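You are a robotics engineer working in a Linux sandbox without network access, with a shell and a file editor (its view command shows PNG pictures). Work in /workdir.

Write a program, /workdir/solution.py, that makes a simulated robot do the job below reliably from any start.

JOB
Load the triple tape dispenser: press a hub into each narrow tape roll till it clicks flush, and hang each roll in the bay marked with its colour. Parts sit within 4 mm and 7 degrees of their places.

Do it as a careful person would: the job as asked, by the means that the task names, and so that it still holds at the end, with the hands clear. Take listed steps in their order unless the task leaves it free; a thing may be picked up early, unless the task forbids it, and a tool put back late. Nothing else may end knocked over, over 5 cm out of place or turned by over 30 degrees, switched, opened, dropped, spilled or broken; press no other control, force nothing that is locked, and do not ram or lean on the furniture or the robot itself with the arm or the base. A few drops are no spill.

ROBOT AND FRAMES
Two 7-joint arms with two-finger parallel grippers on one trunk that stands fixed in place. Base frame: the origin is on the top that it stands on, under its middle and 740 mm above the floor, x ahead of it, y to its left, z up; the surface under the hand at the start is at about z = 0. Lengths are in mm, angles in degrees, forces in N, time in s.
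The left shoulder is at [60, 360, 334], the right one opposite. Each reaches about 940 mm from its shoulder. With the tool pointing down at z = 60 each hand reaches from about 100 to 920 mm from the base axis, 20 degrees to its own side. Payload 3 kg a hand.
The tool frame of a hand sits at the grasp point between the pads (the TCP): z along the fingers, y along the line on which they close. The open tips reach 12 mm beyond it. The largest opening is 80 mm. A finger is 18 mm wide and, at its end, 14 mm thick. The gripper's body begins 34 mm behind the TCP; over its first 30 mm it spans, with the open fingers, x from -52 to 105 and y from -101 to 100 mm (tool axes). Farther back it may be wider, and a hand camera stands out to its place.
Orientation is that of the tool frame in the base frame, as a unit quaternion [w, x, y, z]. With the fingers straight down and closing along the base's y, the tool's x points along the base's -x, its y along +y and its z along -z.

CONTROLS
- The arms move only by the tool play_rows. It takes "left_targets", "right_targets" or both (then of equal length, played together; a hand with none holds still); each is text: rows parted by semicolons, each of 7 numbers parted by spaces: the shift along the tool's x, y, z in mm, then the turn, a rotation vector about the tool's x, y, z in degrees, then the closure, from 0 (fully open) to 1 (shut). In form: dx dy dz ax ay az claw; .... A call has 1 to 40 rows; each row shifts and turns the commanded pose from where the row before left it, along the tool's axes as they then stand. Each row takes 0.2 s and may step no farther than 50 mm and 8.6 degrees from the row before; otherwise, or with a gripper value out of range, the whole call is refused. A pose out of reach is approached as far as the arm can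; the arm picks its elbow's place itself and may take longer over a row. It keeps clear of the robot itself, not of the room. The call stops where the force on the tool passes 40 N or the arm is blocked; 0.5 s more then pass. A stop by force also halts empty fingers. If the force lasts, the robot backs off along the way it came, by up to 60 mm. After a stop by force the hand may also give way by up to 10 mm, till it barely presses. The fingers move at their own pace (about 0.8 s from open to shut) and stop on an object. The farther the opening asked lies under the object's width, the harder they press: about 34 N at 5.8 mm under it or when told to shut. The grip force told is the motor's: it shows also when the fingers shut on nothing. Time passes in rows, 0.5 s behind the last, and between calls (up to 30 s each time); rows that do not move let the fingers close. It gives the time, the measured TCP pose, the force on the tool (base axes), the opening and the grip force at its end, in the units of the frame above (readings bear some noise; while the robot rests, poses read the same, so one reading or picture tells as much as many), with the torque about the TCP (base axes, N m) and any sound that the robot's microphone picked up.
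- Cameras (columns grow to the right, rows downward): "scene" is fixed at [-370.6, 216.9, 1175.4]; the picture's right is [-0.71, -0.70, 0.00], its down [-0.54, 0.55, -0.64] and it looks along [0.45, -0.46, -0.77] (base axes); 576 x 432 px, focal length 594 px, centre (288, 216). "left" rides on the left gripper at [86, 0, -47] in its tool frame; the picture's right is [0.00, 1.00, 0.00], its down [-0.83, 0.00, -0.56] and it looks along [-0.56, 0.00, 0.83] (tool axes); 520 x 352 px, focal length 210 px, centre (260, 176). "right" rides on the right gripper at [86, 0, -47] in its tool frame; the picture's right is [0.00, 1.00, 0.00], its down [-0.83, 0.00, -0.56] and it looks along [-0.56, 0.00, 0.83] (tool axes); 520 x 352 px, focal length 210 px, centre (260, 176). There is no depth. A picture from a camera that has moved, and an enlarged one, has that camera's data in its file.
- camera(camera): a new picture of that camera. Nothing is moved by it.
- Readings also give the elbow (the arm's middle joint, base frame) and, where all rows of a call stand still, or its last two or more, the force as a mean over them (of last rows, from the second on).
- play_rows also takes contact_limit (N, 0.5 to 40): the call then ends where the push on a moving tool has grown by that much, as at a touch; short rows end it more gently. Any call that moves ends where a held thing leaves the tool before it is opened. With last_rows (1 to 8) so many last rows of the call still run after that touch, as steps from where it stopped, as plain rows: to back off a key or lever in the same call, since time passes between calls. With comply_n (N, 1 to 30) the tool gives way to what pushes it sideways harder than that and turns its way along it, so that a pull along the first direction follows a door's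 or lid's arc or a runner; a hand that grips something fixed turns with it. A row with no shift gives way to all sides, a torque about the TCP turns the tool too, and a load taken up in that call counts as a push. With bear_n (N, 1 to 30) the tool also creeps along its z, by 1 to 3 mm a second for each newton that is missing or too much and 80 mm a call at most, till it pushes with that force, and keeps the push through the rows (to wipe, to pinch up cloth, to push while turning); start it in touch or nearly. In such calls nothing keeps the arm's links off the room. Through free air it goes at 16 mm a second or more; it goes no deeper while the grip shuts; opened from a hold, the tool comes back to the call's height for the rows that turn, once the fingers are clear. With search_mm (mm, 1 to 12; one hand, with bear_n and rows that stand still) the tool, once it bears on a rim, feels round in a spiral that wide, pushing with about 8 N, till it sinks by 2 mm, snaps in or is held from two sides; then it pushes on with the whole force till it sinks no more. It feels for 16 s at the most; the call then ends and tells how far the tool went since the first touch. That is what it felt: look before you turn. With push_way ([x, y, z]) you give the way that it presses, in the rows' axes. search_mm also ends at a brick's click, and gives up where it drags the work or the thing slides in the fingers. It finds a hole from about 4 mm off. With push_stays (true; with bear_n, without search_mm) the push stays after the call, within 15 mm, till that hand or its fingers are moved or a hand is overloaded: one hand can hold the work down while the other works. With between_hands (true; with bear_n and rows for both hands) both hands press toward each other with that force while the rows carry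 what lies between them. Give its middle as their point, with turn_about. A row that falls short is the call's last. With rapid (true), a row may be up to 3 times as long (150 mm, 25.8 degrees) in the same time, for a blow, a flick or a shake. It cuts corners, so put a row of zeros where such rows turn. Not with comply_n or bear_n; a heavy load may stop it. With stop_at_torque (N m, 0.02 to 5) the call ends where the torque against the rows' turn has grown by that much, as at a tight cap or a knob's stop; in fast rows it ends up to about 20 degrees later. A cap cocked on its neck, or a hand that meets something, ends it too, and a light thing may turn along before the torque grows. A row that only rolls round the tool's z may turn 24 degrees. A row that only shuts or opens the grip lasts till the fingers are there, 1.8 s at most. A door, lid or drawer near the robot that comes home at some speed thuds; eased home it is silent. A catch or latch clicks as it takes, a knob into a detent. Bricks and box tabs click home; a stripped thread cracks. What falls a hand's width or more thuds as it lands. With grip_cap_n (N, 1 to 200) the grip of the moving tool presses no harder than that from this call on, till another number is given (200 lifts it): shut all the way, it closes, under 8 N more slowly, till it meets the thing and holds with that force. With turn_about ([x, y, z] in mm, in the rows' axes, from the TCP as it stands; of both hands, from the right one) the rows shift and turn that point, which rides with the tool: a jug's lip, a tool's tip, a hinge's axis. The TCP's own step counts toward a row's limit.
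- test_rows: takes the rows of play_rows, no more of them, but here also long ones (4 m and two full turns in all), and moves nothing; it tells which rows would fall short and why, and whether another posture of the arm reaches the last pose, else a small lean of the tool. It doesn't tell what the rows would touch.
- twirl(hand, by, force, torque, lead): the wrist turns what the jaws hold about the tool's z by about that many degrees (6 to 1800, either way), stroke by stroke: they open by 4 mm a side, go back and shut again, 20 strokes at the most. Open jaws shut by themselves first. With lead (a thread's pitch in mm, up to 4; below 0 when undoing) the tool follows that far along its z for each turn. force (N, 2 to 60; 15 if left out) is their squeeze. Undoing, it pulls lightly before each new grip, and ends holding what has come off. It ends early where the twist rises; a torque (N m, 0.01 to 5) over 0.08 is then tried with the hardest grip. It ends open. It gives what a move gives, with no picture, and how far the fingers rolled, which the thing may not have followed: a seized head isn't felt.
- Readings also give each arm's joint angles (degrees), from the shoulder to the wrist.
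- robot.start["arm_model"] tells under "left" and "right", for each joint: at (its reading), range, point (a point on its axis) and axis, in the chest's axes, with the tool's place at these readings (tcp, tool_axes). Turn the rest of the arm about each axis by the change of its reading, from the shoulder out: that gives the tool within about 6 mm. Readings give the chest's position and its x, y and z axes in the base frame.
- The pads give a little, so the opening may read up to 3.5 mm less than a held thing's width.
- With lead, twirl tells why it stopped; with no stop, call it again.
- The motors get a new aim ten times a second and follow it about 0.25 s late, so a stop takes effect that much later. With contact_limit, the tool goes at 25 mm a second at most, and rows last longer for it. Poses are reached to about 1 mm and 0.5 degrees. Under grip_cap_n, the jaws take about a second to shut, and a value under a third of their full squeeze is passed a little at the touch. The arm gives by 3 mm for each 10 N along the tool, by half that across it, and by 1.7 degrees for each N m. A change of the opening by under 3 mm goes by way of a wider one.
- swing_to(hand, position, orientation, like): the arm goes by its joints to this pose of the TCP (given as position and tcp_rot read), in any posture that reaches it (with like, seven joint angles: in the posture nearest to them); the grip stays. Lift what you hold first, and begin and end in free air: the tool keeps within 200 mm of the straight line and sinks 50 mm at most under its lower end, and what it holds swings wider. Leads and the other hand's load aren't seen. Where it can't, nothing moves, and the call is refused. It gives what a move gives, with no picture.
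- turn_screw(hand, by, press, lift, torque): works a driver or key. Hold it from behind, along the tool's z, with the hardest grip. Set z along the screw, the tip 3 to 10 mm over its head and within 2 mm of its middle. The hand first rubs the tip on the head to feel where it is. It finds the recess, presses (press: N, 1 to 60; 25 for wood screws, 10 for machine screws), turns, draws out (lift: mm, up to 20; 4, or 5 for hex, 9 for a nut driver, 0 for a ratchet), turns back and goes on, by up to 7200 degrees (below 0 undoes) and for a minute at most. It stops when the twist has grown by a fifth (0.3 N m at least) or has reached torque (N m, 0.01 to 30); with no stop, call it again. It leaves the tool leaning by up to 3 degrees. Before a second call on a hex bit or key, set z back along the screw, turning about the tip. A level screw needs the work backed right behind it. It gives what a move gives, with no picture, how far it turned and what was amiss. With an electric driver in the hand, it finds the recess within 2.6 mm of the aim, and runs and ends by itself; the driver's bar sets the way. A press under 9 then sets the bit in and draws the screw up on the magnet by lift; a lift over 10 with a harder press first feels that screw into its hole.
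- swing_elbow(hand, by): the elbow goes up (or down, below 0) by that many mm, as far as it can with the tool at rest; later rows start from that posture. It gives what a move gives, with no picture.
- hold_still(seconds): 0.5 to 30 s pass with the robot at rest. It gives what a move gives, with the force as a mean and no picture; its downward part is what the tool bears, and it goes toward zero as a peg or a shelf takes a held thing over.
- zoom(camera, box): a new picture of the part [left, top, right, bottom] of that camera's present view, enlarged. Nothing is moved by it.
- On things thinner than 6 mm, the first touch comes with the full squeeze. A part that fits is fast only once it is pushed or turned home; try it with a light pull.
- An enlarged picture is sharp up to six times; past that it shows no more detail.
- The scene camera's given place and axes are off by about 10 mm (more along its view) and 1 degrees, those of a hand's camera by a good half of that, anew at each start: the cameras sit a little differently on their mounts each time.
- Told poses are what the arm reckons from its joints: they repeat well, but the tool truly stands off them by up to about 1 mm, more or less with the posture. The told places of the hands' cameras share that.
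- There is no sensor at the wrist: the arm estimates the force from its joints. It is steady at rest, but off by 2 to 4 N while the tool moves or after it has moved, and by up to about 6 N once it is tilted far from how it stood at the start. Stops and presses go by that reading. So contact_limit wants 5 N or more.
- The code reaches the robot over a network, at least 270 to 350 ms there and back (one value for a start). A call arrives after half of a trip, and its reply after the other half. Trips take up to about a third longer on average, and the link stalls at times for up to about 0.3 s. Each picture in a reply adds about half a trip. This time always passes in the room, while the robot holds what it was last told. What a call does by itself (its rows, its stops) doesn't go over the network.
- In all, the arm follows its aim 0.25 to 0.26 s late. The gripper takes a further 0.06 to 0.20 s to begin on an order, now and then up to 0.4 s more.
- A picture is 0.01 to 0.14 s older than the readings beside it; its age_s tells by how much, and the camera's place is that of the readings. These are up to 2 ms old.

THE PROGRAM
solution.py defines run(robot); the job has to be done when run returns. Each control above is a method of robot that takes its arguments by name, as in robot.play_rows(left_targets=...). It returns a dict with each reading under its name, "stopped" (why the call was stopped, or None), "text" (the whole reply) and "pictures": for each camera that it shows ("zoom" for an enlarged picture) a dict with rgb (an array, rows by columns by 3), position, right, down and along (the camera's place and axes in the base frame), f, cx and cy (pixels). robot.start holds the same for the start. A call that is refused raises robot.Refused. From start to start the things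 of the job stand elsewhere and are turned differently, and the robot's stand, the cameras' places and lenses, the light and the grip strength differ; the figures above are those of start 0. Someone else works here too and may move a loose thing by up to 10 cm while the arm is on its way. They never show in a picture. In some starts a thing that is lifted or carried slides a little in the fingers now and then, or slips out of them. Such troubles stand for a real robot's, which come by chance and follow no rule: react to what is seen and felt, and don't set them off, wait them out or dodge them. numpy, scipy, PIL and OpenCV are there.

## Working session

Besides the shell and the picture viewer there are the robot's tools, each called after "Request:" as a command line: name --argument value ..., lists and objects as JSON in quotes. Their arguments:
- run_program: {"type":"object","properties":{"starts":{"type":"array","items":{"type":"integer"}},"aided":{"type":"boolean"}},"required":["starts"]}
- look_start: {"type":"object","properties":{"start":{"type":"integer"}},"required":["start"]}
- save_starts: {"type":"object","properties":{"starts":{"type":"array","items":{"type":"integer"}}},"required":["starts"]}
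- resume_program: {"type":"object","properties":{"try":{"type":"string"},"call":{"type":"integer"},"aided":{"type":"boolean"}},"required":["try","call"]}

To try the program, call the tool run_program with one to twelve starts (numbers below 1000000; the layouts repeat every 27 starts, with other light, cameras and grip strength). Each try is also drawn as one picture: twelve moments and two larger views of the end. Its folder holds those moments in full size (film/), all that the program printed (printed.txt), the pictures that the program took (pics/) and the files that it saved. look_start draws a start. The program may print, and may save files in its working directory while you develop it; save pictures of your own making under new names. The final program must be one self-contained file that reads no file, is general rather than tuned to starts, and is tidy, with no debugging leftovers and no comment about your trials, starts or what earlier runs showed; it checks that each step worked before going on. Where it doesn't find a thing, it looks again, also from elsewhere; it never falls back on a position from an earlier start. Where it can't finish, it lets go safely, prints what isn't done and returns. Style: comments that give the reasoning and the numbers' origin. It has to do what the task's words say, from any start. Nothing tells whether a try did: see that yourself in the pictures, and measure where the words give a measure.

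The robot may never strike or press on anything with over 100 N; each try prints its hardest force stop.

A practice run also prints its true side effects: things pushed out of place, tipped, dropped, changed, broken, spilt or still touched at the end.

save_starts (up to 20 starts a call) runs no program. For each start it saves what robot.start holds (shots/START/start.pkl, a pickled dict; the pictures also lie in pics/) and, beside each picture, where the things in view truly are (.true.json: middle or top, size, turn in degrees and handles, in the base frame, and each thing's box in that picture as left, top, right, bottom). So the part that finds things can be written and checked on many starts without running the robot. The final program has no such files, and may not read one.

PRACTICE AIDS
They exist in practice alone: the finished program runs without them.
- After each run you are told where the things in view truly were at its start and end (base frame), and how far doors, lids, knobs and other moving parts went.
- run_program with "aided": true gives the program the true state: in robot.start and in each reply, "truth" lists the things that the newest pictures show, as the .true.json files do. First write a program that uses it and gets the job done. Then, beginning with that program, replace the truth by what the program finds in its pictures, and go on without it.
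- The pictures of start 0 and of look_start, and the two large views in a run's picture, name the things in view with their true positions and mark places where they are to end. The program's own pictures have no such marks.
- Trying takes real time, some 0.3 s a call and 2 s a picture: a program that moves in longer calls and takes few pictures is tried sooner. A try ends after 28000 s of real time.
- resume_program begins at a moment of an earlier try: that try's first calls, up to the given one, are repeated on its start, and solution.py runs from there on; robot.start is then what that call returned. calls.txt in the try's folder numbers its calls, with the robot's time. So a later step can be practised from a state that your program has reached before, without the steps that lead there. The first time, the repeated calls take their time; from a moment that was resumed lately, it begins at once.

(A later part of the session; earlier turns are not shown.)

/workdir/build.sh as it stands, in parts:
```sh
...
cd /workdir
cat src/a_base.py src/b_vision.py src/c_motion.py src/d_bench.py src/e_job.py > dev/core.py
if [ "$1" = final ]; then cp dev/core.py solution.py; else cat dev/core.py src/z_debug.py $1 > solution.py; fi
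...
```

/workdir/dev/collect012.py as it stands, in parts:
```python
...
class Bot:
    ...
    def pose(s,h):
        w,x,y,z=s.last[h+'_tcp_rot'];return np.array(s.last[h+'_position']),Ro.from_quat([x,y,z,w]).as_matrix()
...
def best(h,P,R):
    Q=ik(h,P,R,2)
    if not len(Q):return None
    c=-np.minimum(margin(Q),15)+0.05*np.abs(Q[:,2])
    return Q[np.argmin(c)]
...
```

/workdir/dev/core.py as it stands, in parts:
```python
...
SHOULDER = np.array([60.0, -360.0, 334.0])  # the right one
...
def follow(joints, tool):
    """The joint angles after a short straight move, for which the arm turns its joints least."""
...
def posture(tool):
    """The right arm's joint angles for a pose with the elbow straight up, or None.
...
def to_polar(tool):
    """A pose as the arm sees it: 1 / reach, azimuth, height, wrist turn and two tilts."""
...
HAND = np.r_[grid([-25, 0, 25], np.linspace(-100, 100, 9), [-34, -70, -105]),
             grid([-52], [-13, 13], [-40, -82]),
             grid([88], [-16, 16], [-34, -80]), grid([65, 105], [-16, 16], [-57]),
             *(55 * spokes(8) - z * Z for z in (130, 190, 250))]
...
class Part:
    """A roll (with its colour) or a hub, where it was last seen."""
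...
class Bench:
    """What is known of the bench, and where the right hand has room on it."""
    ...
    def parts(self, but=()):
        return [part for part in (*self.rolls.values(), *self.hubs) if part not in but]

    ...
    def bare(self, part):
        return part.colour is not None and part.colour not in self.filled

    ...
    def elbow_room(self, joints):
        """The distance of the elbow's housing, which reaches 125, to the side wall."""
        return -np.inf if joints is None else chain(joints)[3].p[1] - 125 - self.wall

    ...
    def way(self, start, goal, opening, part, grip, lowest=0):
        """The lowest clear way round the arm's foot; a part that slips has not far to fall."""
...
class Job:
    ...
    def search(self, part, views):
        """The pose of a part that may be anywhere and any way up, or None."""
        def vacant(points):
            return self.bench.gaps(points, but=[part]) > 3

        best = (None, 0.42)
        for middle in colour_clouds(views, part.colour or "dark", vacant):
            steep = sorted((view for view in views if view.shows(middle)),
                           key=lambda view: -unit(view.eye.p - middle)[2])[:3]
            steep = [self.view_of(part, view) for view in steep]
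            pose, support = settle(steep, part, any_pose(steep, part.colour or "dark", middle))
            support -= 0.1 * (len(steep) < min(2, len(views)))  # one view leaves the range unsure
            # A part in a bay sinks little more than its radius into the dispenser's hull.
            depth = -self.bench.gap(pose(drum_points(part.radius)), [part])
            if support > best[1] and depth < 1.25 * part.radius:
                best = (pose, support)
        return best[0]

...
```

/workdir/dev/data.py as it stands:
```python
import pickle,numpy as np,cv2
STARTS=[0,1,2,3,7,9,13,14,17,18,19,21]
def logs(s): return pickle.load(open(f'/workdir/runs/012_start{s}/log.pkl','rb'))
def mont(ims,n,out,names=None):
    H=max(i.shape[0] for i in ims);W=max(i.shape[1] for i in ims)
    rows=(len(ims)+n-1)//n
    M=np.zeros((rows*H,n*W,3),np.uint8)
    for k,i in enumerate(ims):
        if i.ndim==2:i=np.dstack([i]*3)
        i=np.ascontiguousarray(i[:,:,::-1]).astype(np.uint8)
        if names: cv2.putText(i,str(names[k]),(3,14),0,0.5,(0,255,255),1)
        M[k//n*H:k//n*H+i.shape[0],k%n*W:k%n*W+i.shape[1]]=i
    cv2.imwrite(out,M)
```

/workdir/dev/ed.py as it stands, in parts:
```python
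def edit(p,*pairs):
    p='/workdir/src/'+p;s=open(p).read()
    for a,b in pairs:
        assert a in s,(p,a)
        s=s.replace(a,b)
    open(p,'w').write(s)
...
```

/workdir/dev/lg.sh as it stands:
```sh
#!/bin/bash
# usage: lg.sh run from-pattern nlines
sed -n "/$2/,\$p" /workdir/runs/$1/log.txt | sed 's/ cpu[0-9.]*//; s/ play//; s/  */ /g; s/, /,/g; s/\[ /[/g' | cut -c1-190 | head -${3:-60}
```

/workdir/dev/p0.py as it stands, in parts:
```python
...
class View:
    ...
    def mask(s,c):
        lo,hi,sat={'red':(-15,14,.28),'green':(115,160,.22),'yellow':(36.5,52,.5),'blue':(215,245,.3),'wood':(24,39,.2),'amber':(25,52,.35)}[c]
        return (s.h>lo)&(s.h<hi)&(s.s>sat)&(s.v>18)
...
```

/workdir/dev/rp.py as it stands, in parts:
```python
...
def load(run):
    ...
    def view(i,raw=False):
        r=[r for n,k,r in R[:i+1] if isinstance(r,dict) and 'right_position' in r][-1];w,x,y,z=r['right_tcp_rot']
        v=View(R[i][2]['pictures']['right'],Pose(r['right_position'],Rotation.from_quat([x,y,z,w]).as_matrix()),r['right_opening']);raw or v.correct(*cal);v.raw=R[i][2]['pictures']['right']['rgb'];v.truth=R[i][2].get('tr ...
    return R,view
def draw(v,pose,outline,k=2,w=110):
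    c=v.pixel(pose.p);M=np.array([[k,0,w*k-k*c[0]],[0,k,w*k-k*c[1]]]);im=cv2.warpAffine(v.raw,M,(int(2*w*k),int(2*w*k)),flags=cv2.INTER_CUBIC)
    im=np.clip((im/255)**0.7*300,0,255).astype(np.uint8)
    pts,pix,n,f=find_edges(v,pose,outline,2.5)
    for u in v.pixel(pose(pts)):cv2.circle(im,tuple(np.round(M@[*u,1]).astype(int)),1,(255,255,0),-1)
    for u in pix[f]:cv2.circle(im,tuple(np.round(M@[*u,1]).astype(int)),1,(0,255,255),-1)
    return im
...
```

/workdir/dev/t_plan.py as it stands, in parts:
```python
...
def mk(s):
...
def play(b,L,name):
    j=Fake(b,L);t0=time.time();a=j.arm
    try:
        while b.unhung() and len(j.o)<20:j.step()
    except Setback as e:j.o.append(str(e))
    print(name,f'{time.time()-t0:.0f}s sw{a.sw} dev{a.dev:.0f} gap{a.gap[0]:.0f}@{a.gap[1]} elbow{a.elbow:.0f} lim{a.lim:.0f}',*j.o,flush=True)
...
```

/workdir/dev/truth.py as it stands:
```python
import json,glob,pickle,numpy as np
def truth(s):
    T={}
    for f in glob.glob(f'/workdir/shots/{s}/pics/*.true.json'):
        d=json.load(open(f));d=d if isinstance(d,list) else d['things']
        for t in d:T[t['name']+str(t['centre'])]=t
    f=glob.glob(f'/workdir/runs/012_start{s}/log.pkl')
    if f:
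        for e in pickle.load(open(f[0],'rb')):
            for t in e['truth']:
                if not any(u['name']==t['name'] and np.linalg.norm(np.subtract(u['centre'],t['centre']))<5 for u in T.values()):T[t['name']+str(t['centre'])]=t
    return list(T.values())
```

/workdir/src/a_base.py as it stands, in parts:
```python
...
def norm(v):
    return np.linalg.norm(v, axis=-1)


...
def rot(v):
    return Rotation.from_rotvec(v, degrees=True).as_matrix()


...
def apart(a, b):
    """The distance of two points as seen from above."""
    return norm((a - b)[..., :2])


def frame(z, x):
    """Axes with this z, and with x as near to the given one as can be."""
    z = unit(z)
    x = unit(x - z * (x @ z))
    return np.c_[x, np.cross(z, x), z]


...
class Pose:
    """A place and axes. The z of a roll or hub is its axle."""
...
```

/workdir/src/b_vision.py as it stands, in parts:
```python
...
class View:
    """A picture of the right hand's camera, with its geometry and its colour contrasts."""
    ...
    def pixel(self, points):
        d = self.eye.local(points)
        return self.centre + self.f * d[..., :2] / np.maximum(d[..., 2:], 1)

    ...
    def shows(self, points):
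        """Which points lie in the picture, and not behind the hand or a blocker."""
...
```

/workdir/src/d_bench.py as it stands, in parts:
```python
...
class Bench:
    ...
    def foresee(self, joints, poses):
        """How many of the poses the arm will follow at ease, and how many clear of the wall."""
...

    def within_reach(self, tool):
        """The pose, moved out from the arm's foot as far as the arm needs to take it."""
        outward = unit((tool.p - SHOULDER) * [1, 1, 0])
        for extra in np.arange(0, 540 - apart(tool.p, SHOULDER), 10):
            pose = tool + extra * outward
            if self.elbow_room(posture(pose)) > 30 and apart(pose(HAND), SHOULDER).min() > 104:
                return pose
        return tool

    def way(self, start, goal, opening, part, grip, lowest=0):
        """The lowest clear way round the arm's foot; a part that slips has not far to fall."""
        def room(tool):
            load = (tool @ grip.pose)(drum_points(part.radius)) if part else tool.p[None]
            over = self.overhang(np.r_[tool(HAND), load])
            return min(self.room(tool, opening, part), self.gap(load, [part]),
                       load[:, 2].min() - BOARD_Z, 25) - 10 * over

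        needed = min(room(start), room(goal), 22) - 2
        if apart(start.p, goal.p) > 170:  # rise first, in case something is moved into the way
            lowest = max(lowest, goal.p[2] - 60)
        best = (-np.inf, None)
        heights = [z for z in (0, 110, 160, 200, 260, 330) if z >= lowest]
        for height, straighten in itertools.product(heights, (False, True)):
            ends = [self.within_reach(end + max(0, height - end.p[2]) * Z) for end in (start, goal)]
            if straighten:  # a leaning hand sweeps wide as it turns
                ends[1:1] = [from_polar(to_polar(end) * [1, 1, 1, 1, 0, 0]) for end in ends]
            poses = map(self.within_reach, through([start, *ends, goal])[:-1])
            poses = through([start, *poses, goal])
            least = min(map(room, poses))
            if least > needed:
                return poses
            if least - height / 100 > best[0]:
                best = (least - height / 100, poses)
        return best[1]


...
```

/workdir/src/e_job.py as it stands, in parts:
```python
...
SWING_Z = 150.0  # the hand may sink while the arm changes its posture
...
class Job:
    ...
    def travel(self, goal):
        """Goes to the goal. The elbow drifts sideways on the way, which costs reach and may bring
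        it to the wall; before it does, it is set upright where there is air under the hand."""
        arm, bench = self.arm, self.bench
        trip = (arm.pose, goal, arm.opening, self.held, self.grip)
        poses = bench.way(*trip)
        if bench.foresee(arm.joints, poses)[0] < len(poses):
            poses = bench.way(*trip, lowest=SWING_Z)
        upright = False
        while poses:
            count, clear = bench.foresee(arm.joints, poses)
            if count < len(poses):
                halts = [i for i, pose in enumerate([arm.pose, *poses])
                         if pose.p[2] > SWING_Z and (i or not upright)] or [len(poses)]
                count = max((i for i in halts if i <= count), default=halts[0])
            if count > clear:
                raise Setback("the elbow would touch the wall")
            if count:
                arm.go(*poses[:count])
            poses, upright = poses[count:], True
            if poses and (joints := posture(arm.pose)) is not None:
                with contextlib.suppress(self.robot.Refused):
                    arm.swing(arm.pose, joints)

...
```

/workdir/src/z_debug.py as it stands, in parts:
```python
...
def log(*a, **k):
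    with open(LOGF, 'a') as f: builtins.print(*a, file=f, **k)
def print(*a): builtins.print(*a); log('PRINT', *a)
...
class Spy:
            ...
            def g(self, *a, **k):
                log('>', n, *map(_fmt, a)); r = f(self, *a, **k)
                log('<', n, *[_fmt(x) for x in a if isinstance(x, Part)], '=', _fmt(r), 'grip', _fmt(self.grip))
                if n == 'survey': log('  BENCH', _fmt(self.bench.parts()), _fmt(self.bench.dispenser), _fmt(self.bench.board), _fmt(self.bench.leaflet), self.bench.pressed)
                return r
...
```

```bash
cd /workdir && export OMP_NUM_THREADS=1 && python dev/t_plan.py 19; cat > /tmp/t19.py <<'E'
import sys;sys.path.insert(0,'/workdir/dev')
from t_plan import *
b,L=mk(19);b.leaflet=None;play(b,L,'noleaf')
b,L=mk(19);print(b.wall,b.dispenser.p,b.board.p,b.leaflet.p)
tr=Job.travel
def travel(s,goal):
    try:tr(s,goal)
    except Setback:
        print('from',s.arm.pose.p,to_polar(s.arm.pose)[1:],s.arm.joints,'to',goal.p,to_polar(goal)[1:],posture(goal),b.elbow_room(posture(goal)),b.elbow_room(s.arm.joints))
        for lo in (0,150):
            q=s.arm.joints
            for p in b.way(s.arm.pose,goal,s.arm.opening,s.held,s.grip,lowest=lo):q=follow(q,p);print(lo,p.p,to_polar(p)[3:],q,round(b.elbow_room(q)),b.elbow_room(posture(p))//1)
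        raise
Job.travel=travel
play(b,L,19)
E
python /tmp/t19.py
```

```text
19 9s sw0 dev0 gap22@1w elbow41 lim0 cr0 cg45 ph0 ph20 the elbow would touch the wall
noleaf 21s sw5 dev6 gap18@7 elbow3 lim0 cr0 cg45 ph0 ph20 ph0 sr45 hr0 sg45 hg0 sy45 hy0
-550 [346.  78.   0.] [ 331. -158.    0.] [516.2 100.6   0. ]
from [ 273.6 -224.4   91.9] [32.4 91.9  2.4  0.  20. ] [ 57.5  -7.3 -27.4 168.8  -5.   37.8   5.4] to [288.  332.  176.5] [ 71.8 176.5  -3.2   0.    0. ] [71.7 41.4  0.  80.5 -0.1 58.1 -3. ] 322.3114752050104 72.06517685654603
0 [ 273.6 -224.4  126. ] [ 2.4  0.  20. ] [ 55.4 -16.1 -26.5 168.7  -9.3  46.2   8.8] 31 64.0
0 [ 273.6 -224.4  160. ] [ 2.4  0.  20. ] [ 54.  -23.7 -25.1 167.9 -11.   54.5  10.5] -3 43.0
0 [ 276.1 -210.9  160.9] [ 2.1  0.  18.9] [ 55.8 -22.6 -24.3 167.  -10.5  53.4   9.9] 3 44.0
0 [ 278.5 -196.6  161.8] [ 1.8  0.  17.8] [ 57.5 -21.4 -23.5 165.9  -9.9  52.2   9.1] 10 47.0
0 [ 280.8 -181.4  162.8] [ 1.5  0.  16.7] [ 59.3 -20.  -22.8 164.8  -9.3  50.9   8.4] 17 50.0
0 [ 282.8 -165.2  163.7] [ 1.2  0.  15.6] [ 61.1 -18.5 -22.  163.4  -8.6  49.7   7.5] 26 55.0
0 [ 284.8 -147.9  164.6] [ 0.8  0.  14.4] [ 62.9 -16.8 -21.2 161.9  -7.8  48.5   6.6] 36 60.0
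0 [ 286.6 -129.2  165.5] [ 0.5  0.  13.3] [ 64.6 -14.9 -20.5 160.2  -6.9  47.4   5.7] 47 67.0
0 [ 288.2 -109.1  166.4] [ 0.2  0.  12.2] [ 66.4 -12.8 -19.7 158.2  -5.9  46.3   4.6] 59 75.0
0 [289.6 -87.3 167.3] [-0.1  0.  11.1] [ 68.  -10.5 -18.8 155.9  -4.8  45.3   3.5] 73 85.0
0 [290.8 -63.6 168.2] [-0.4  0.  10. ] [ 69.6  -7.9 -18.  153.2  -3.6  44.4   2.3] 88 96.0
0 [291.8 -37.7 169.2] [-0.7  0.   8.9] [ 71.1  -5.1 -17.1 150.1  -2.3  43.7   1. ] 105 110.0
0 [292.6  -9.1 170.1] [-1.   0.   7.8] [ 72.5  -1.9 -16.1 146.5  -1.   43.1  -0.3] 124 125.0
0 [293.1  22.6 171. ] [-1.4  0.   6.7] [ 73.7   1.6 -14.9 142.2   0.4  42.9  -1.6] 144 142.0
0 [293.3  58.  171.9] [-1.7  0.   5.6] [ 74.7   5.6 -13.7 137.1   1.7  43.1  -2.9] 166 162.0
0 [293.3  77.4 172.4] [-1.8  0.   5. ] [ 75.1   7.8 -13.1 134.1   2.3  43.3  -3.5] 178 173.0
0 [293.2  98.  172.8] [-2.   0.   4.4] [ 75.5  10.1 -12.4 130.9   2.9  43.7  -4. ] 191 185.0
0 [293.  120.1 173.3] [-2.1  0.   3.9] [ 75.8  12.6 -11.7 127.2   3.5  44.3  -4.5] 204 198.0
0 [292.7 143.7 173.7] [-2.3  0.   3.3] [ 76.1  15.4 -11.  123.2   3.9  45.1  -5. ] 218 212.0
0 [292.3 169.1 174.2] [-2.5  0.   2.8] [ 76.3  18.4 -10.3 118.6   4.3  46.1  -5.4] 233 226.0
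0 [291.7 196.4 174.7] [-2.6  0.   2.2] [ 76.5  21.8  -9.6 113.4   4.7  47.4  -5.7] 249 242.0
0 [291.  226.  175.1] [-2.8  0.   1.7] [ 76.7  25.6  -8.9 107.3   5.   49.1  -5.9] 267 260.0
0 [290.2 258.3 175.6] [-2.9  0.   1.1] [ 76.8  30.   -8.2 100.2   5.2  51.3  -6.1] 285 279.0
0 [289.6 281.3 175.9] [-3.   0.   0.7] [76.9 33.3 -7.7 94.6  5.2 53.2 -6.1] 298 292.0
0 [288.8 305.9 176.2] [-3.1  0.   0.4] [76.9 37.2 -7.2 88.1  5.3 55.4 -6.1] 312 306.0
0 [288.  332.  176.5] [-3.2  0.   0. ] [76.9 41.6 -6.8 80.4  5.3 58.3 -6. ] 327 322.0
150 [ 273.6 -224.4  126. ] [ 2.4  0.  20. ] [ 55.4 -16.1 -26.5 168.7  -9.3  46.2   8.8] 31 64.0
150 [ 273.6 -224.4  160. ] [ 2.4  0.  20. ] [ 54.  -23.7 -25.1 167.9 -11.   54.5  10.5] -3 43.0
150 [ 276.1 -210.9  160.9] [ 2.1  0.  18.9] [ 55.8 -22.6 -24.3 167.  -10.5  53.4   9.9] 3 44.0
150 [ 278.5 -196.6  161.8] [ 1.8  0.  17.8] [ 57.5 -21.4 -23.5 165.9  -9.9  52.2   9.1] 10 47.0
150 [ 280.8 -181.4  162.8] [ 1.5  0.  16.7] [ 59.3 -20.  -22.8 164.8  -9.3  50.9   8.4] 17 50.0
150 [ 282.8 -165.2  163.7] [ 1.2  0.  15.6] [ 61.1 -18.5 -22.  163.4  -8.6  49.7   7.5] 26 55.0
150 [ 284.8 -147.9  164.6] [ 0.8  0.  14.4] [ 62.9 -16.8 -21.2 161.9  -7.8  48.5   6.6] 36 60.0
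150 [ 286.6 -129.2  165.5] [ 0.5  0.  13.3] [ 64.6 -14.9 -20.5 160.2  -6.9  47.4   5.7] 47 67.0
150 [ 288.2 -109.1  166.4] [ 0.2  0.  12.2] [ 66.4 -12.8 -19.7 158.2  -5.9  46.3   4.6] 59 75.0
150 [289.6 -87.3 167.3] [-0.1  0.  11.1] [ 68.  -10.5 -18.8 155.9  -4.8  45.3   3.5] 73 85.0
150 [290.8 -63.6 168.2] [-0.4  0.  10. ] [ 69.6  -7.9 -18.  153.2  -3.6  44.4   2.3] 88 96.0
150 [291.8 -37.7 169.2] [-0.7  0.   8.9] [ 71.1  -5.1 -17.1 150.1  -2.3  43.7   1. ] 105 110.0
150 [292.6  -9.1 170.1] [-1.   0.   7.8] [ 72.5  -1.9 -16.1 146.5  -1.   43.1  -0.3] 124 125.0
150 [293.1  22.6 171. ] [-1.4  0.   6.7] [ 73.7   1.6 -14.9 142.2   0.4  42.9  -1.6] 144 142.0
150 [293.3  58.  171.9] [-1.7  0.   5.6] [ 74.7   5.6 -13.7 137.1   1.7  43.1  -2.9] 166 162.0
150 [293.3  77.4 172.4] [-1.8  0.   5. ] [ 75.1   7.8 -13.1 134.1   2.3  43.3  -3.5] 178 173.0
150 [293.2  98.  172.8] [-2.   0.   4.4] [ 75.5  10.1 -12.4 130.9   2.9  43.7  -4. ] 191 185.0
150 [293.  120.1 173.3] [-2.1  0.   3.9] [ 75.8  12.6 -11.7 127.2   3.5  44.3  -4.5] 204 198.0
150 [292.7 143.7 173.7] [-2.3  0.   3.3] [ 76.1  15.4 -11.  123.2   3.9  45.1  -5. ] 218 212.0
150 [292.3 169.1 174.2] [-2.5  0.   2.8] [ 76.3  18.4 -10.3 118.6   4.3  46.1  -5.4] 233 226.0
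150 [291.7 196.4 174.7] [-2.6  0.   2.2] [ 76.5  21.8  -9.6 113.4   4.7  47.4  -5.7] 249 242.0
150 [291.  226.  175.1] [-2.8  0.   1.7] [ 76.7  25.6  -8.9 107.3   5.   49.1  -5.9] 267 260.0
150 [290.2 258.3 175.6] [-2.9  0.   1.1] [ 76.8  30.   -8.2 100.2   5.2  51.3  -6.1] 285 279.0
150 [289.6 281.3 175.9] [-3.   0.   0.7] [76.9 33.3 -7.7 94.6  5.2 53.2 -6.1] 298 292.0
150 [288.8 305.9 176.2] [-3.1  0.   0.4] [76.9 37.2 -7.2 88.1  5.3 55.4 -6.1] 312 306.0
150 [288.  332.  176.5] [-3.2  0.   0. ] [76.9 41.6 -6.8 80.4  5.3 58.3 -6. ] 327 322.0
19 9s sw0 dev0 gap22@1w elbow41 lim0 cr0 cg45 ph0 ph20 the elbow would touch the wall
```

```bash
cd /workdir && export OMP_NUM_THREADS=1 && python - <<'E'
import sys;sys.path.insert(0,'dev')
from ed import *
edit('d_bench.py',
("def within_reach(self, tool):","def within_reach(self, tool, elbow=30):"),
("""            if self.elbow_room(posture(pose)) > 30 and apart(pose(HAND), SHOULDER).min() > 104:
""","""            if self.elbow_room(posture(pose)) > elbow and apart(pose(HAND), SHOULDER).min() > 104:
"""),
("def way(self, start, goal, opening, part, grip, lowest=0):","def way(self, start, goal, opening, part, grip, lowest=0, elbow=30):"),
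("""            ends = [self.within_reach(end + max(0, height - end.p[2]) * Z) for end in (start, goal)]
""","""            ends = [self.within_reach(end + max(0, height - end.p[2]) * Z, room_needed)
                    for end, room_needed in ((start, elbow), (goal, 30))]
"""))
edit('e_job.py',
("""        poses = bench.way(*trip)
        if bench.foresee(arm.joints, poses)[0] < len(poses):
            poses = bench.way(*trip, lowest=SWING_Z)
""","""        poses = bench.way(*trip)
        if bench.foresee(arm.joints, poses)[0] < len(poses):
            poses = bench.way(*trip, lowest=SWING_Z, elbow=80)  # the drift takes up to 50
"""))
E
./build.sh; bash dev/plans.sh
```

```text
1794 solution.py
0 23s sw10 dev7 gap20@3w elbow99 lim3 ph30
1 23s sw14 dev7 gap22@0w elbow99 lim0 ph0
2 23s sw7 dev5 gap15@1w elbow38 lim0 ph20
3 22s sw7 dev4 gap8@11w elbow31 lim0 ph0
4 24s sw11 dev6 gap18@9w elbow99 lim0 ph0
5 22s sw10 dev6 gap19@4w elbow20 lim0 ph30
6 19s sw6 dev5 gap11@3 elbow32 lim0 ph30
7 22s sw8 dev6 gap16@11w elbow99 lim0 ph0
8 26s sw10 dev5 gap17@7w elbow22 lim4 ph0 sr45(39,37)
9 24s sw16 dev7 gap16@8w elbow99 lim0 ph10
10 25s sw8 dev7 gap17@9w elbow99 lim1 ph0
11 25s sw7 dev6 gap22@2w elbow99 lim1 ph0
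12 22s sw11 dev8 gap23@1w elbow99 lim0 ph20
13 26s sw14 dev7 gap18@5w elbow65 lim1 ph0 Ah33
14 25s sw8 dev6 gap18@10 elbow99 lim2 ph0
15 24s sw11 dev7 gap14@8w elbow99 lim0 ph10
16 24s sw12 dev6 gap20@8w elbow99 lim0 ph0
17 23s sw10 dev7 gap16@9w elbow99 lim2 ph0
18 26s sw5 dev6 gap14@5w elbow37 lim0 ph0
19 24s sw5 dev3 gap22@1w elbow18 lim0 ph20
20 23s sw7 dev6 gap22@1w elbow19 lim0 ph30
21 23s sw13 dev5 gap19@3 elbow99 lim0 ph20
22 22s sw15 dev6 gap20@7w elbow99 lim3 ph10
23 22s sw10 dev7 gap21@11w elbow99 lim10 ph0
24 23s sw8 dev6 gap22@10w elbow99 lim6 ph0
25 23s sw7 dev6 gap16@3w elbow21 lim0 ph30
26 22s sw6 dev5 gap12@11w elbow37 lim6 ph0
```

```bash
cd /workdir && export OMP_NUM_THREADS=1 && dev/lg.sh 028_start81 '^   147 ' 110 | grep -v " go r\| jaws\|fit" | cut -c1-230; python dev/rp.py 028_start81 $(grep -E "^   1(5[0-9]|6[0-9]|7[0-9]) camera" runs/028_start81/log.txt | awk '{print $1}' | head -9)
```

```text
< grasp hub[251.3 -215.4 24. ]t0.0 = None grip P[-10.1 -0.2 17.2]t30.1
PRINT Setback: the right hand did not get there (stopped in row 10 (right hand): the held thing left the tool; the commanded pose is now the measured one)
> let_go
 150 g hold r t328.9 [349.5,-358.9,166.6] F [0,0,0] op 0.0 q [9,-10,-5,155,-8,64,-8] 
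< let_go = None grip None
> survey [] -20
 154 camera
 TRUE tape hub [340.0,-350.0,106.0] 43.0 42
 156 travel swin r t339.2 [322.9,-626.7,320.4] F [1,1,1] op 79.2 q [-43,-10,-2,129,0,91,0] 
 158 camera
 160 camera
> gather {}
< gather = [a hub] grip None
 162 travel swin r t349.5 [321.5,-274.7,318.5] F [1,1,-1] op 79.2 q [18,-28,0,146,0,91,0] 
 164 camera
> gather {}
> search a hub [V,V,V,V]
< search a hub = P[128.5 -136.8 21. ]t0.0 grip None
< gather = [a hub] grip None
 166 travel swin r t361.5 [262.6,-574.9,318.9] F [-1,0,-1] op 79.2 q [-45,-24,-2,143,0,91,0] 
 168 camera
> gather {}
> search a hub [V,V,V,V,V]
< search a hub = P[128.5 -136.8 21. ]t0.0 grip None
< gather = [a hub] grip None
 170 travel swin r t373.8 [233.6,-243.5,318.5] F [0,0,2] op 79.2 q [33,-41,1,156,0,96,0] 
 172 camera
> gather {}
> search a hub [V,V,V,V,V,V]
< search a hub = P[128.6 -136.8 21. ]t0.0 grip None
< gather = [a hub] grip None
 174 travel swin r t385.8 [403.9,-532.6,319.4] F [0,0,0] op 79.2 q [-25,-8,-2,128,0,91,0] 
 176 camera
> gather {}
> search a hub [V,V,V,V,V,V,V]
< search a hub = P[128.6 -136.8 21. ]t0.0 grip None
< gather = [a hub] grip None
 178 camera
> gather {}
> search a hub [V,V,V,V,V,V,V,V]
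< search a hub = P[128.6 -136.8 21. ]t0.0 grip None
< gather = [a hub] grip None
PRINT Setback: not found: a hub
> let_go
 179 g hold r t401.3 [360.5,-479.2,319.9] F [-1,1,1] op 79.2 q [-24,-19,2,138,1,90,-1] 
< let_go = None grip None
> survey [] 0
 181 camera
 183 camera
 185 camera
> gather {}
< gather = [a hub] grip None
 187 travel swin r t417.5 [323.7,-168.7,320.7] F [1,2,0] op 79.2 q [35,-18,1,138,0,91,0] 
 189 camera
> gather {}
> search a hub [V,V,V,V]
< search a hub = P[340.5 -347.8 96.7]t14.1 grip None
< gather = [] grip None
< survey = None grip None
 BENCH [red[322.5 -659.1 24. ]t0.0,green[187.3 -698.2 24. ]t0.0,yellow[51.1 -537.2 12. ]t0.0,hub[129.6 -138.2 24. ]t0.0,hub[340.5 -347.8 96.7]t14.1] P[322.5 -369.6 -0. ]t0.0 P[263. -643. 0.]
> press hub[129.6 -138.2 24. ]t0.0 green[187.3 -698.2 24. ]t0.0 P[-9.7 0. 16.9]t30.0
> grasp hub[129.6 -138.2 24. ]t0.0 P[-9.7 0. 16.9]t30.0
```

View /tmp/a.png

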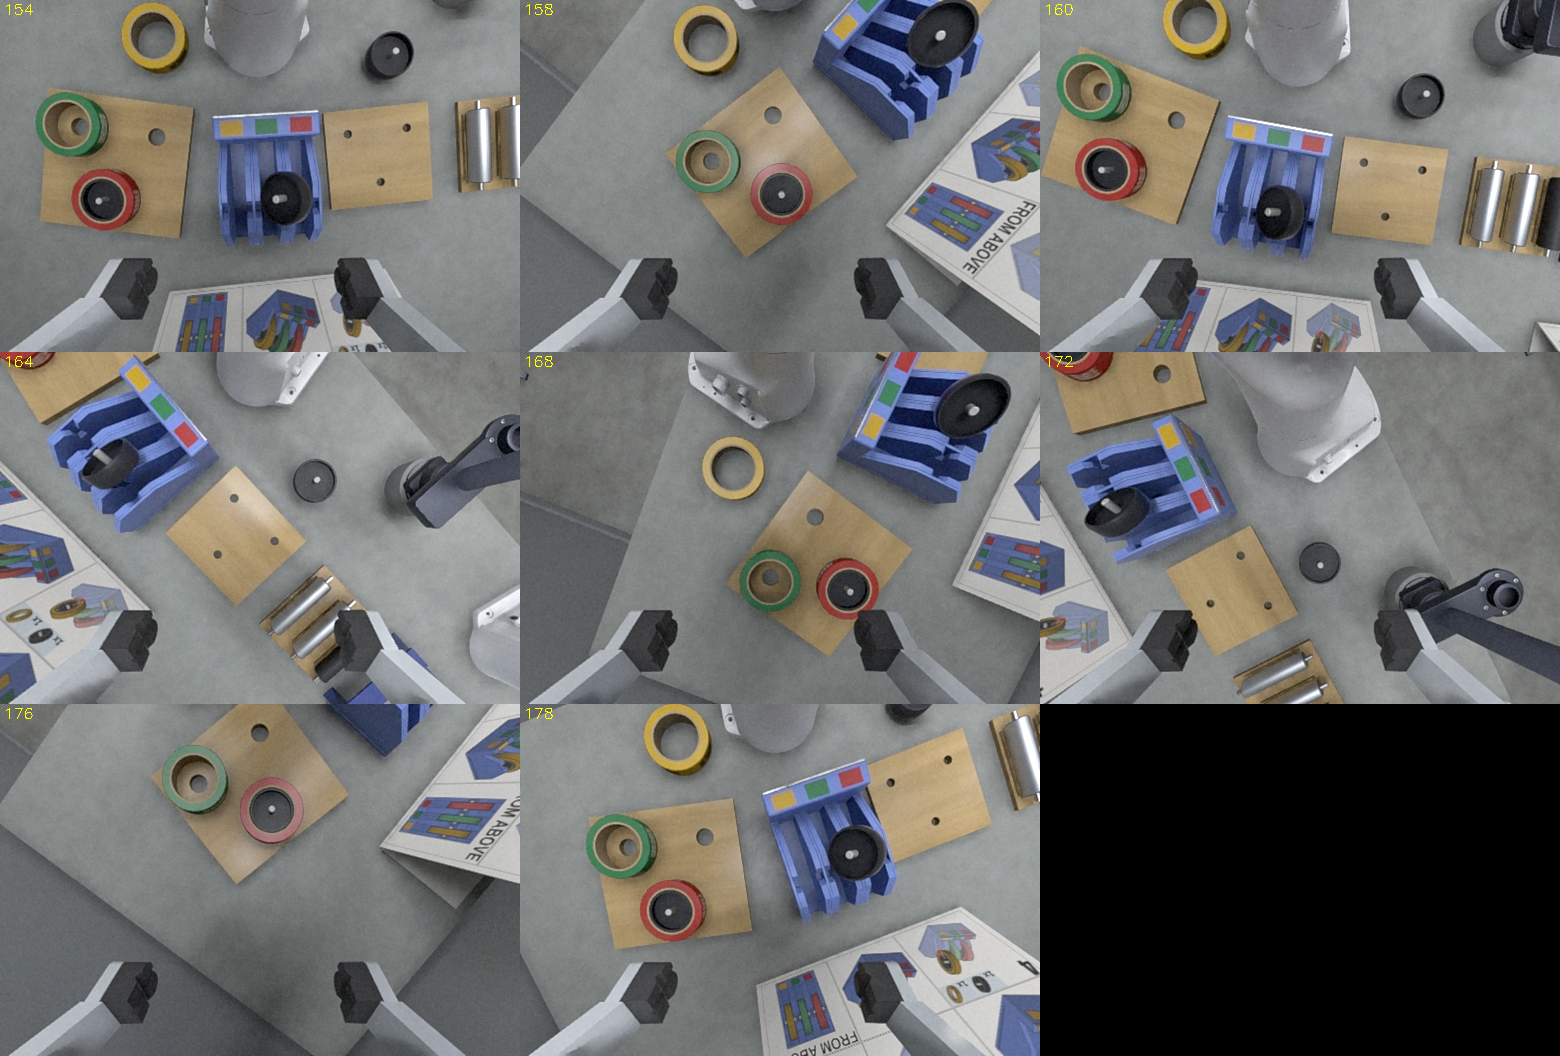

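```bash
cd /workdir && export OMP_NUM_THREADS=1 && cat > dev/mksearch.py <<'E'
import sys,glob;sys.path.insert(0,'/workdir/dev')
from rp import *
out=[]
for d in sorted(glob.glob('/workdir/runs/0[12]*')):
    run=d.split('/')[-1]
    if int(run[:3])<19:continue
    try:R,view=load(run);L=open(d+'/log.txt').read().split('\n')
    except Exception as e:continue
    S=[];cur=None
    for l in L:
        if l.startswith('> survey'):cur=[];S.append(cur)
        elif l.startswith(('< survey','> let_go')):cur=None
        elif cur is not None and (m:=re.match(r'   (\d+) camera',l)):cur.append(int(m.group(1)))
    seen=collections.Counter()
    for I in S:
        if len(I)<3 or R[I[0]][2].get('truth') is None:continue
        T=[]
        for i in I[::-1]:
            for t in R[i][2]['truth']:
                if not any(u['name']==t['name'] and (t['name']!='tape hub' or norm(np.subtract(u['centre'],t['centre']))<12) for u in T):T.append(t)
        odd=[k for k,t in enumerate(T) if ('narrow' in t['name'] or t['name']=='tape hub') and (5<t['tilt']<175 or t['centre'][2]>40) and abs(t['centre'][2]-70)>1.5
             and not(t['name']=='tape hub' and any('narrow' in u['name'] and norm(np.subtract(u['centre'],t['centre']))<5 for u in T))]
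        key=lambda k:(T[k]['name'],*np.round(np.array(T[k]['centre'])/10))
        odd=[k for k in odd if seen[key(k)]<2]
        for k in odd:seen[key(k)]+=1
        if odd:
            V=[view(i) for i in I[:8]]
            out.append(dict(run=run,I=I,T=T,odd=odd,V=[dict(pic=R[i][2]['pictures']['right'],tool=(v.tool.p,v.tool.R),eye=(v.eye.p,v.eye.R),op=v.opening) for i,v in zip(I,V)]))
pickle.dump(out,open('/workdir/dev/search.pkl','wb'));print(len(out),sum(len(o['odd']) for o in out))
E
python dev/mksearch.py
cat > dev/t_search.py <<'E'
import sys,time;sys.path.insert(0,'/workdir/dev')
from rp import *
from multiprocessing import Pool
D=pickle.load(open('/workdir/dev/search.pkl','rb'))
def setup(d,k):
    V=[]
    for x in d['V']:v=View(x['pic'],Pose(*x['tool']),x['op']);v.eye=Pose(*x['eye']);v.raw=x['pic']['rgb'];V.append(v)
    j=Job.__new__(Job);j.held=j.grip=None;b=j.bench=Bench();c=np.array(d['T'][k]['centre'])
    for i,t in enumerate(d['T']):
        P=Pose(t['centre'],rot(t['yaw']*Z));n=t['name']
        if 'disp' in n:b.dispenser=P+-46*Z
        elif 'loading leaflet' in n:b.leaflet=Pose(t['centre'],rot((t['yaw']+90)*Z))@Pose([-94,0,-133])
        elif ('narrow' in n or n=='tape hub') and norm(P.p-c)>4:
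            if 45<t['tilt']<135:P=Pose(P.p,frame(P.R[:,1],Z))
            if 'narrow' in n:b.rolls[n.split()[1]]=Part(P,n.split()[1])
            else:b.hubs.append(Part(P))
    t=d['T'][k];return j,V,Part(None,t['name'].split()[1] if 'narrow' in t['name'] else None),t
def one(a):
    d=D[a[0]];j,V,part,t=setup(d,a[1]);o='';res='none';t0=time.time()
    for n in range(3,len(V)+1):
        p=j.search(part,V[:n])
        if p:
            e=norm(p.p-t['centre']);et=abs(p.tilt-min(t['tilt'],180-t['tilt']));res='ok' if e<5 and et<7 else 'poor' if e<25 else 'wrong';o=f'{p.p-t["centre"]} dt{et:.0f}';break
    return res,n,f"{a} {d['run']}@{d['I'][0]} {part.colour} {t['centre']} t{t['tilt']} n{n}/{len(V)} {res} {o}",(time.time()-t0)/(n-2)
if __name__=='__main__':
    O=Pool(2).map(one,[(i,k) for i,d in enumerate(D) for k in d['odd']],1)
    for r,n,s,_ in O:
        if r!='ok':print(s)
    print(collections.Counter(o[0] for o in O),np.mean([o[1] for o in O if o[0]=='ok']),np.mean([o[3] for o in O]))
E
time python dev/t_search.py
```

```text
143 157
(3, 6) 019_start1@176 None [300.0, 20.0, 33.0] t164 n3/4 wrong [ 103.6 -483.5   -9.3] dt11
(9, 2) 020_start2@24 green [330.0, -408.0, 20.0] t8 n3/3 none 
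(10, 2) 021_start1@55 green [204.0, -557.0, 21.0] t10 n4/4 none 
(12, 2) 021_start29@264 green [415.0, -267.0, 66.0] t90 n7/7 none 
(13, 2) 021_start29@283 green [415.0, -267.0, 66.0] t90 n3/4 poor [  5.8   1.6 -12. ] dt0
(26, 2) 021_start39@22 green [240.0, -510.0, 20.0] t9 n3/3 none 
(27, 6) 022_start41@96 None [252.0, 85.0, 33.0] t164 n3/4 poor [-1.   0.7 -7.5] dt18
(29, 4) 022_start42@104 None [413.0, -378.0, 100.0] t0 n3/3 wrong [-199.  171.  -76.] dt0
(30, 4) 022_start42@123 None [416.0, -378.0, 100.0] t0 n3/3 wrong [-201.8  171.   -76. ] dt0
(31, 4) 022_start42@143 None [417.0, -409.0, 109.0] t0 n3/3 wrong [-202.7  201.7  -85. ] dt0
(35, 4) 022_start44@121 None [383.0, -531.0, 57.0] t0 n3/3 wrong [-311.9  357.3  -36. ] dt0
(37, 4) 022_start45@123 None [264.0, -85.0, 21.0] t16 n3/3 wrong [ 123.7 -180.9    0. ] dt16
(39, 4) 022_start45@211 None [161.0, 195.0, 21.0] t16 n3/3 wrong [ 140.8 -512.1    8.1] dt12
(44, 4) 022_start50@98 None [386.0, -532.0, 21.0] t16 n3/3 wrong [-165.8  350.3    3. ] dt16
(77, 3) 025_start70@268 yellow [345.0, -501.0, 61.0] t98 n3/4 poor [5.4 7.  5. ] dt8
(89, 1) 028_start105@146 red [633.0, -532.0, 54.0] t90 n5/5 wrong [  57.8 -101.6  -43.4] dt19
(96, 2) 028_start237@264 green [145.0, -763.0, 66.0] t90 n8/8 none 
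(100, 2) 028_start237@399 green [150.0, -766.0, 66.0] t90 n4/4 none 
(106, 5) 028_start81@181 None [340.0, -350.0, 106.0] t42 n3/4 wrong [-210.1  211.4  -82. ] dt42
(107, 5) 028_start81@219 None [284.0, -401.0, 92.0] t134 n3/7 wrong [ -96.5 -298.7  -68. ] dt46
(108, 5) 028_start81@267 None [284.0, -401.0, 92.0] t134 n3/6 wrong [ -97.4 -299.7  -67.8] dt42
(109, 2) 028_start81@348 green [180.0, -740.0, 65.0] t90 n8/8 none 
(119, 2) 028_start83@188 green [650.0, -265.0, 54.0] t90 n3/4 wrong [-27.  -28.2  28.3] dt16
(125, 3) 028_start88@267 yellow [447.0, -609.0, 21.0] t10 n3/3 none 
(128, 3) 028_start90@321 yellow [627.0, -528.0, 54.0] t90 n8/8 none 
(130, 2) 028_start93@21 green [240.0, -510.0, 20.0] t9 n3/3 none 
(132, 2) 028_start93@229 green [686.0, -322.0, 54.0] t90 n8/8 none 
(136, 4) 028_start95@103 None [423.0, -232.0, 36.0] t21 n3/4 wrong [-217.5  331.1  -12. ] dt21
Counter({'ok': 129, 'wrong': 14, 'none': 11, 'poor': 3}) 3.4186046511627906 1.027743868058401
real	2m25.825s
user	4m33.279s
sys	0m3.488s
```

```bash
cd /workdir && export OMP_NUM_THREADS=1 && python - <<'E'
import sys;sys.path.insert(0,'dev')
from ed import *
edit('e_job.py',
("""            if support > best[1] and depth < 1.25 * part.radius:
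""","""            known = any(norm(other.pose.p - pose.p) < 20 for other in self.bench.parts(but=[part])
                        if not part.colour and not self.bench.bare(other))
            if support > best[1] and depth < 1.25 * part.radius and not known:
"""))
E
./build.sh
cat > dev/t_search2.py <<'E'
import sys;sys.path.insert(0,'/workdir/dev')
from t_search import *
import core
ims=[];N=[]
for a in eval(sys.argv[1]):
    d=D[a[0]];j,V,part,t=setup(d,a[1]);V=V[:a[2]] if len(a)>2 else V;print(a,d['run'],t['centre'],t['tilt'],t['yaw'])
    st=core.settle;cc=core.colour_clouds;best=[]
    def s2(views,part,g):
        r=st(views,part,g);print('   guess',g.p,round(g.tilt),'->',r[0].p,round(r[0].tilt),round(r[1],2),len(views));best.append((norm(g.p-t['centre']),views,r[0]));return r
    def c2(*k):r=cc(*k);print('   clouds',r);return r
    core.settle=s2;core.colour_clouds=c2;j.search(part,V);core.settle=st;core.colour_clouds=cc
    _,W,p=min(best,key=lambda b:b[0]) if best else (0,sorted(V,key=lambda v:apart(v.eye.p,np.array(t['centre'])))[:3],Pose(t['centre']))
    for v in (W*3)[:3]:ims.append(draw(v,p,part.outline,2,65));N.append(a[0])
mont(ims,6,'/tmp/a.png',N)
E
python dev/t_search2.py "[(9,2),(12,2),(27,6,3),(89,1),(96,2),(106,5),(107,5),(119,2,3),(128,3),(132,2)]"
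```

```text
1796 solution.py
(9, 2) 020_start2 [330.0, -408.0, 20.0] 8 -56.0
   clouds []
(12, 2) 021_start29 [415.0, -267.0, 66.0] 90 0.0
   clouds [array([ 415., -295.,  108.]), array([ 370., -241.,  108.]), array([ 451., -232.,   94.])]
   guess [ 402.4 -276.8   33.2] 84 -> [ 410.8 -282.9   65.6] 84 0.14 3
   guess [ 358.4 -240.5   44.5] 89 -> [ 357.6 -241.8   21.1] 82 0.14 3
   guess [ 454.9 -254.9   26.7] 68 -> [ 444.1 -258.2   45.2] 72 0.1 3
(27, 6, 3) 022_start41 [252.0, 85.0, 33.0] 164 -152.0
   clouds [array([289.,  74., 136.]), array([-80.,   2.,  10.]), array([244., 128.,  10.])]
   guess [260.9  68.2  66.2] 31 -> [264.1  59.6  76.6] 48 0.35 2
   guess [-18.6  -1.2  72.2] 35 -> [-12.7  -0.9  70.7] 52 0.24 2
   guess [254.6  77.9  32.5] 32 -> [251.   85.7  25.5] 34 0.56 3
(89, 1) 028_start105 [633.0, -532.0, 54.0] 90 -161.0
   clouds [array([ 586., -574.,   52.]), array([ 631., -520.,   52.])]
   guess [ 623.5 -573.5   83.2] 84 -> [ 641.1 -546.9   57. ] 85 0.29 2
   guess [ 626.  -561.1   80.2] 73 -> [ 690.8 -633.6   10.6] 71 0.78 1
(96, 2) 028_start237 [145.0, -763.0, 66.0] 90 135.0
   clouds [array([ 136., -772.,   94.]), array([  82., -727.,   80.]), array([ 181., -826.,   80.])]
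   guess [ 132.4 -781.2   73. ] 64 -> [ 132.  -779.2   63.2] 70 0.25 3
   guess [  59.2 -704.9   25.3] 80 -> [  70.2 -683.3   28.5] 86 0.09 3
   guess [ 174.5 -831.8   41.4] 79 -> [ 205.1 -830.7   62.8] 83 0.11 3
(106, 5) 028_start81 [340.0, -350.0, 106.0] 42 43.0
   clouds [array([ 343., -358.,  122.]), array([ 136., -142.,   66.]), array([325., 146.,  10.])]
   guess [ 341.5 -347.    99.1] 6 -> [ 340.6 -347.7   96.8] 14 0.5 3
   guess [ 132.9 -141.3   31.5] 9 -> [ 128.6 -137.3   21. ] 0 1.0 3
   guess [290.1 116.1  39.9] 46 -> [288.7   3.8 130.4] 42 0.64 1
(107, 5) 028_start81 [284.0, -401.0, 92.0] 134 -100.0
   clouds [array([280., 137.,  10.]), array([ 271., -412.,  108.]), array([352., 128.,  10.])]
   guess [281.3 117.4  40.7] 47 -> [276.7 109.3  42.8] 52 0.55 2
   guess [ 286.6 -406.7   88.7] 10 -> [ 283.4 -401.8   92.3] 44 0.77 3
   guess [293.9 125.1  34. ] 48 -> [275.9 109.4  43. ] 52 0.49 3
(119, 2, 3) 028_start83 [650.0, -265.0, 54.0] 90 168.0
   clouds [array([ 604., -286.,   24.]), array([ 649., -232.,   10.]), array([ 568., -223.,   38.])]
   guess [ 628.3 -290.3   63.8] 69 -> [ 623.  -293.2   82.3] 74 0.53 2
   guess [ 650.4 -257.4   63.9] 88 -> [ 641.8 -256.7   66. ] 90 0.52 2
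   guess [ 563.7 -161.2   -1.8] 22 -> [ 563.7 -161.2   -1.8] 22 0.0 2
(128, 3) 028_start90 [627.0, -528.0, 54.0] 90 4.0
   clouds [array([ 226., -529.,  122.]), array([ 262., -682.,   10.]), array([ 199., -646.,   10.])]
   guess [ 232.3 -566.1  111.5] 64 -> [ 235.5 -568.9  107.4] 62 0.09 3
   guess [ 207.  -700.2   30.5] 41 -> [ 194.1 -702.6    4. ] 48 0.09 3
   guess [ 216.7 -606.1   90.9] 67 -> [ 216.7 -606.1   90.9] 67 0.0 3
(132, 2) 028_start93 [686.0, -322.0, 54.0] 90 11.0
   clouds []
```

View /tmp/a.png

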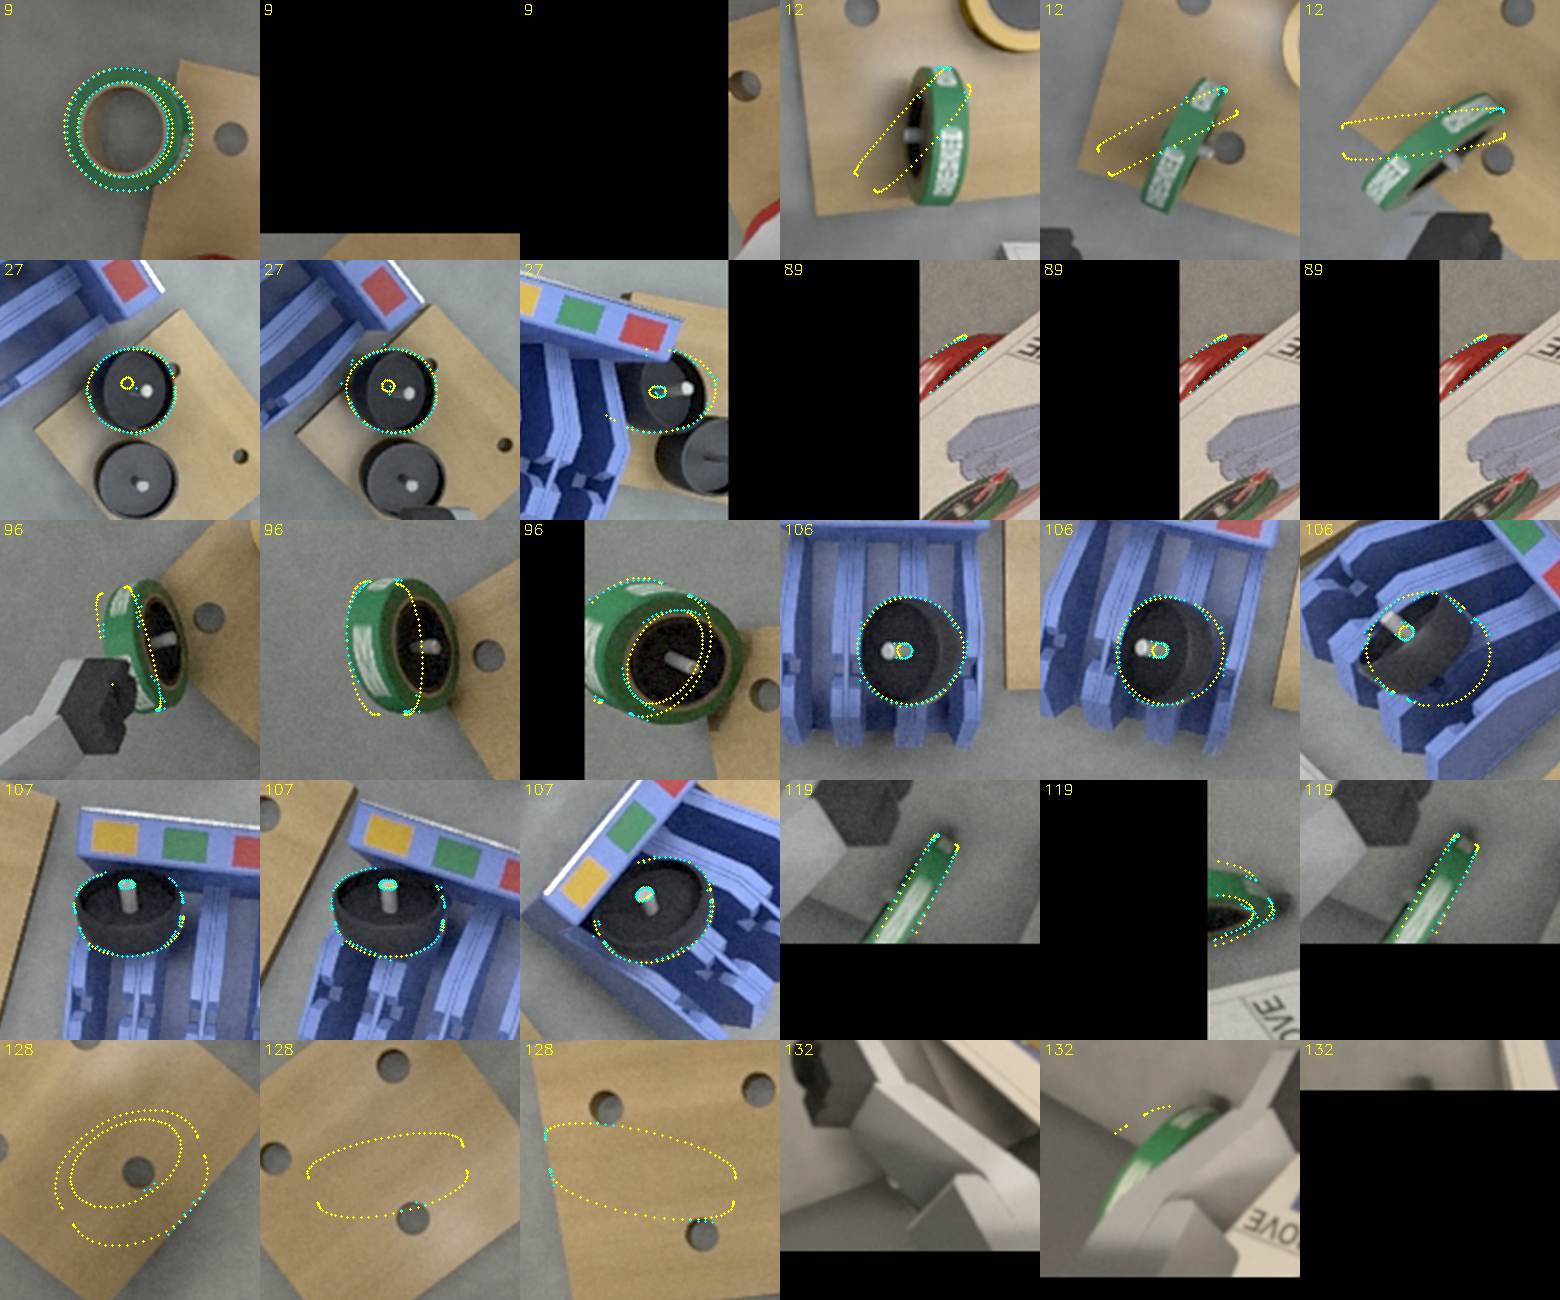

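```bash
cd /workdir && export OMP_NUM_THREADS=1 && cat > /tmp/m.py <<'E'
import sys;sys.path.insert(0,'/workdir/dev')
from t_search import *
ims=[]
for a in [(12,2),(96,2),(109,2),(106,5),(27,6)]:
    j,V,part,t=setup(D[a[0]],a[1]);c=np.array(t['centre'])
    for v in sorted([v for v in V if v.shows(c)],key=lambda v:apart(v.eye.p,c))[:3]:
        u=v.pixel(c);M=np.array([[2,0,130-2*u[0]],[0,2,130-2*u[1]]])
        ims+= [cv2.warpAffine(x,M,(260,260)) for x in (v.raw,np.uint8(np.dstack([v.mask[part.colour or 'dark']]*2+[v.mask['blue']])*255))]
mont(ims,6,'/tmp/a.png',range(len(ims)))
E
python /tmp/m.py
```

```text
(no output)
```

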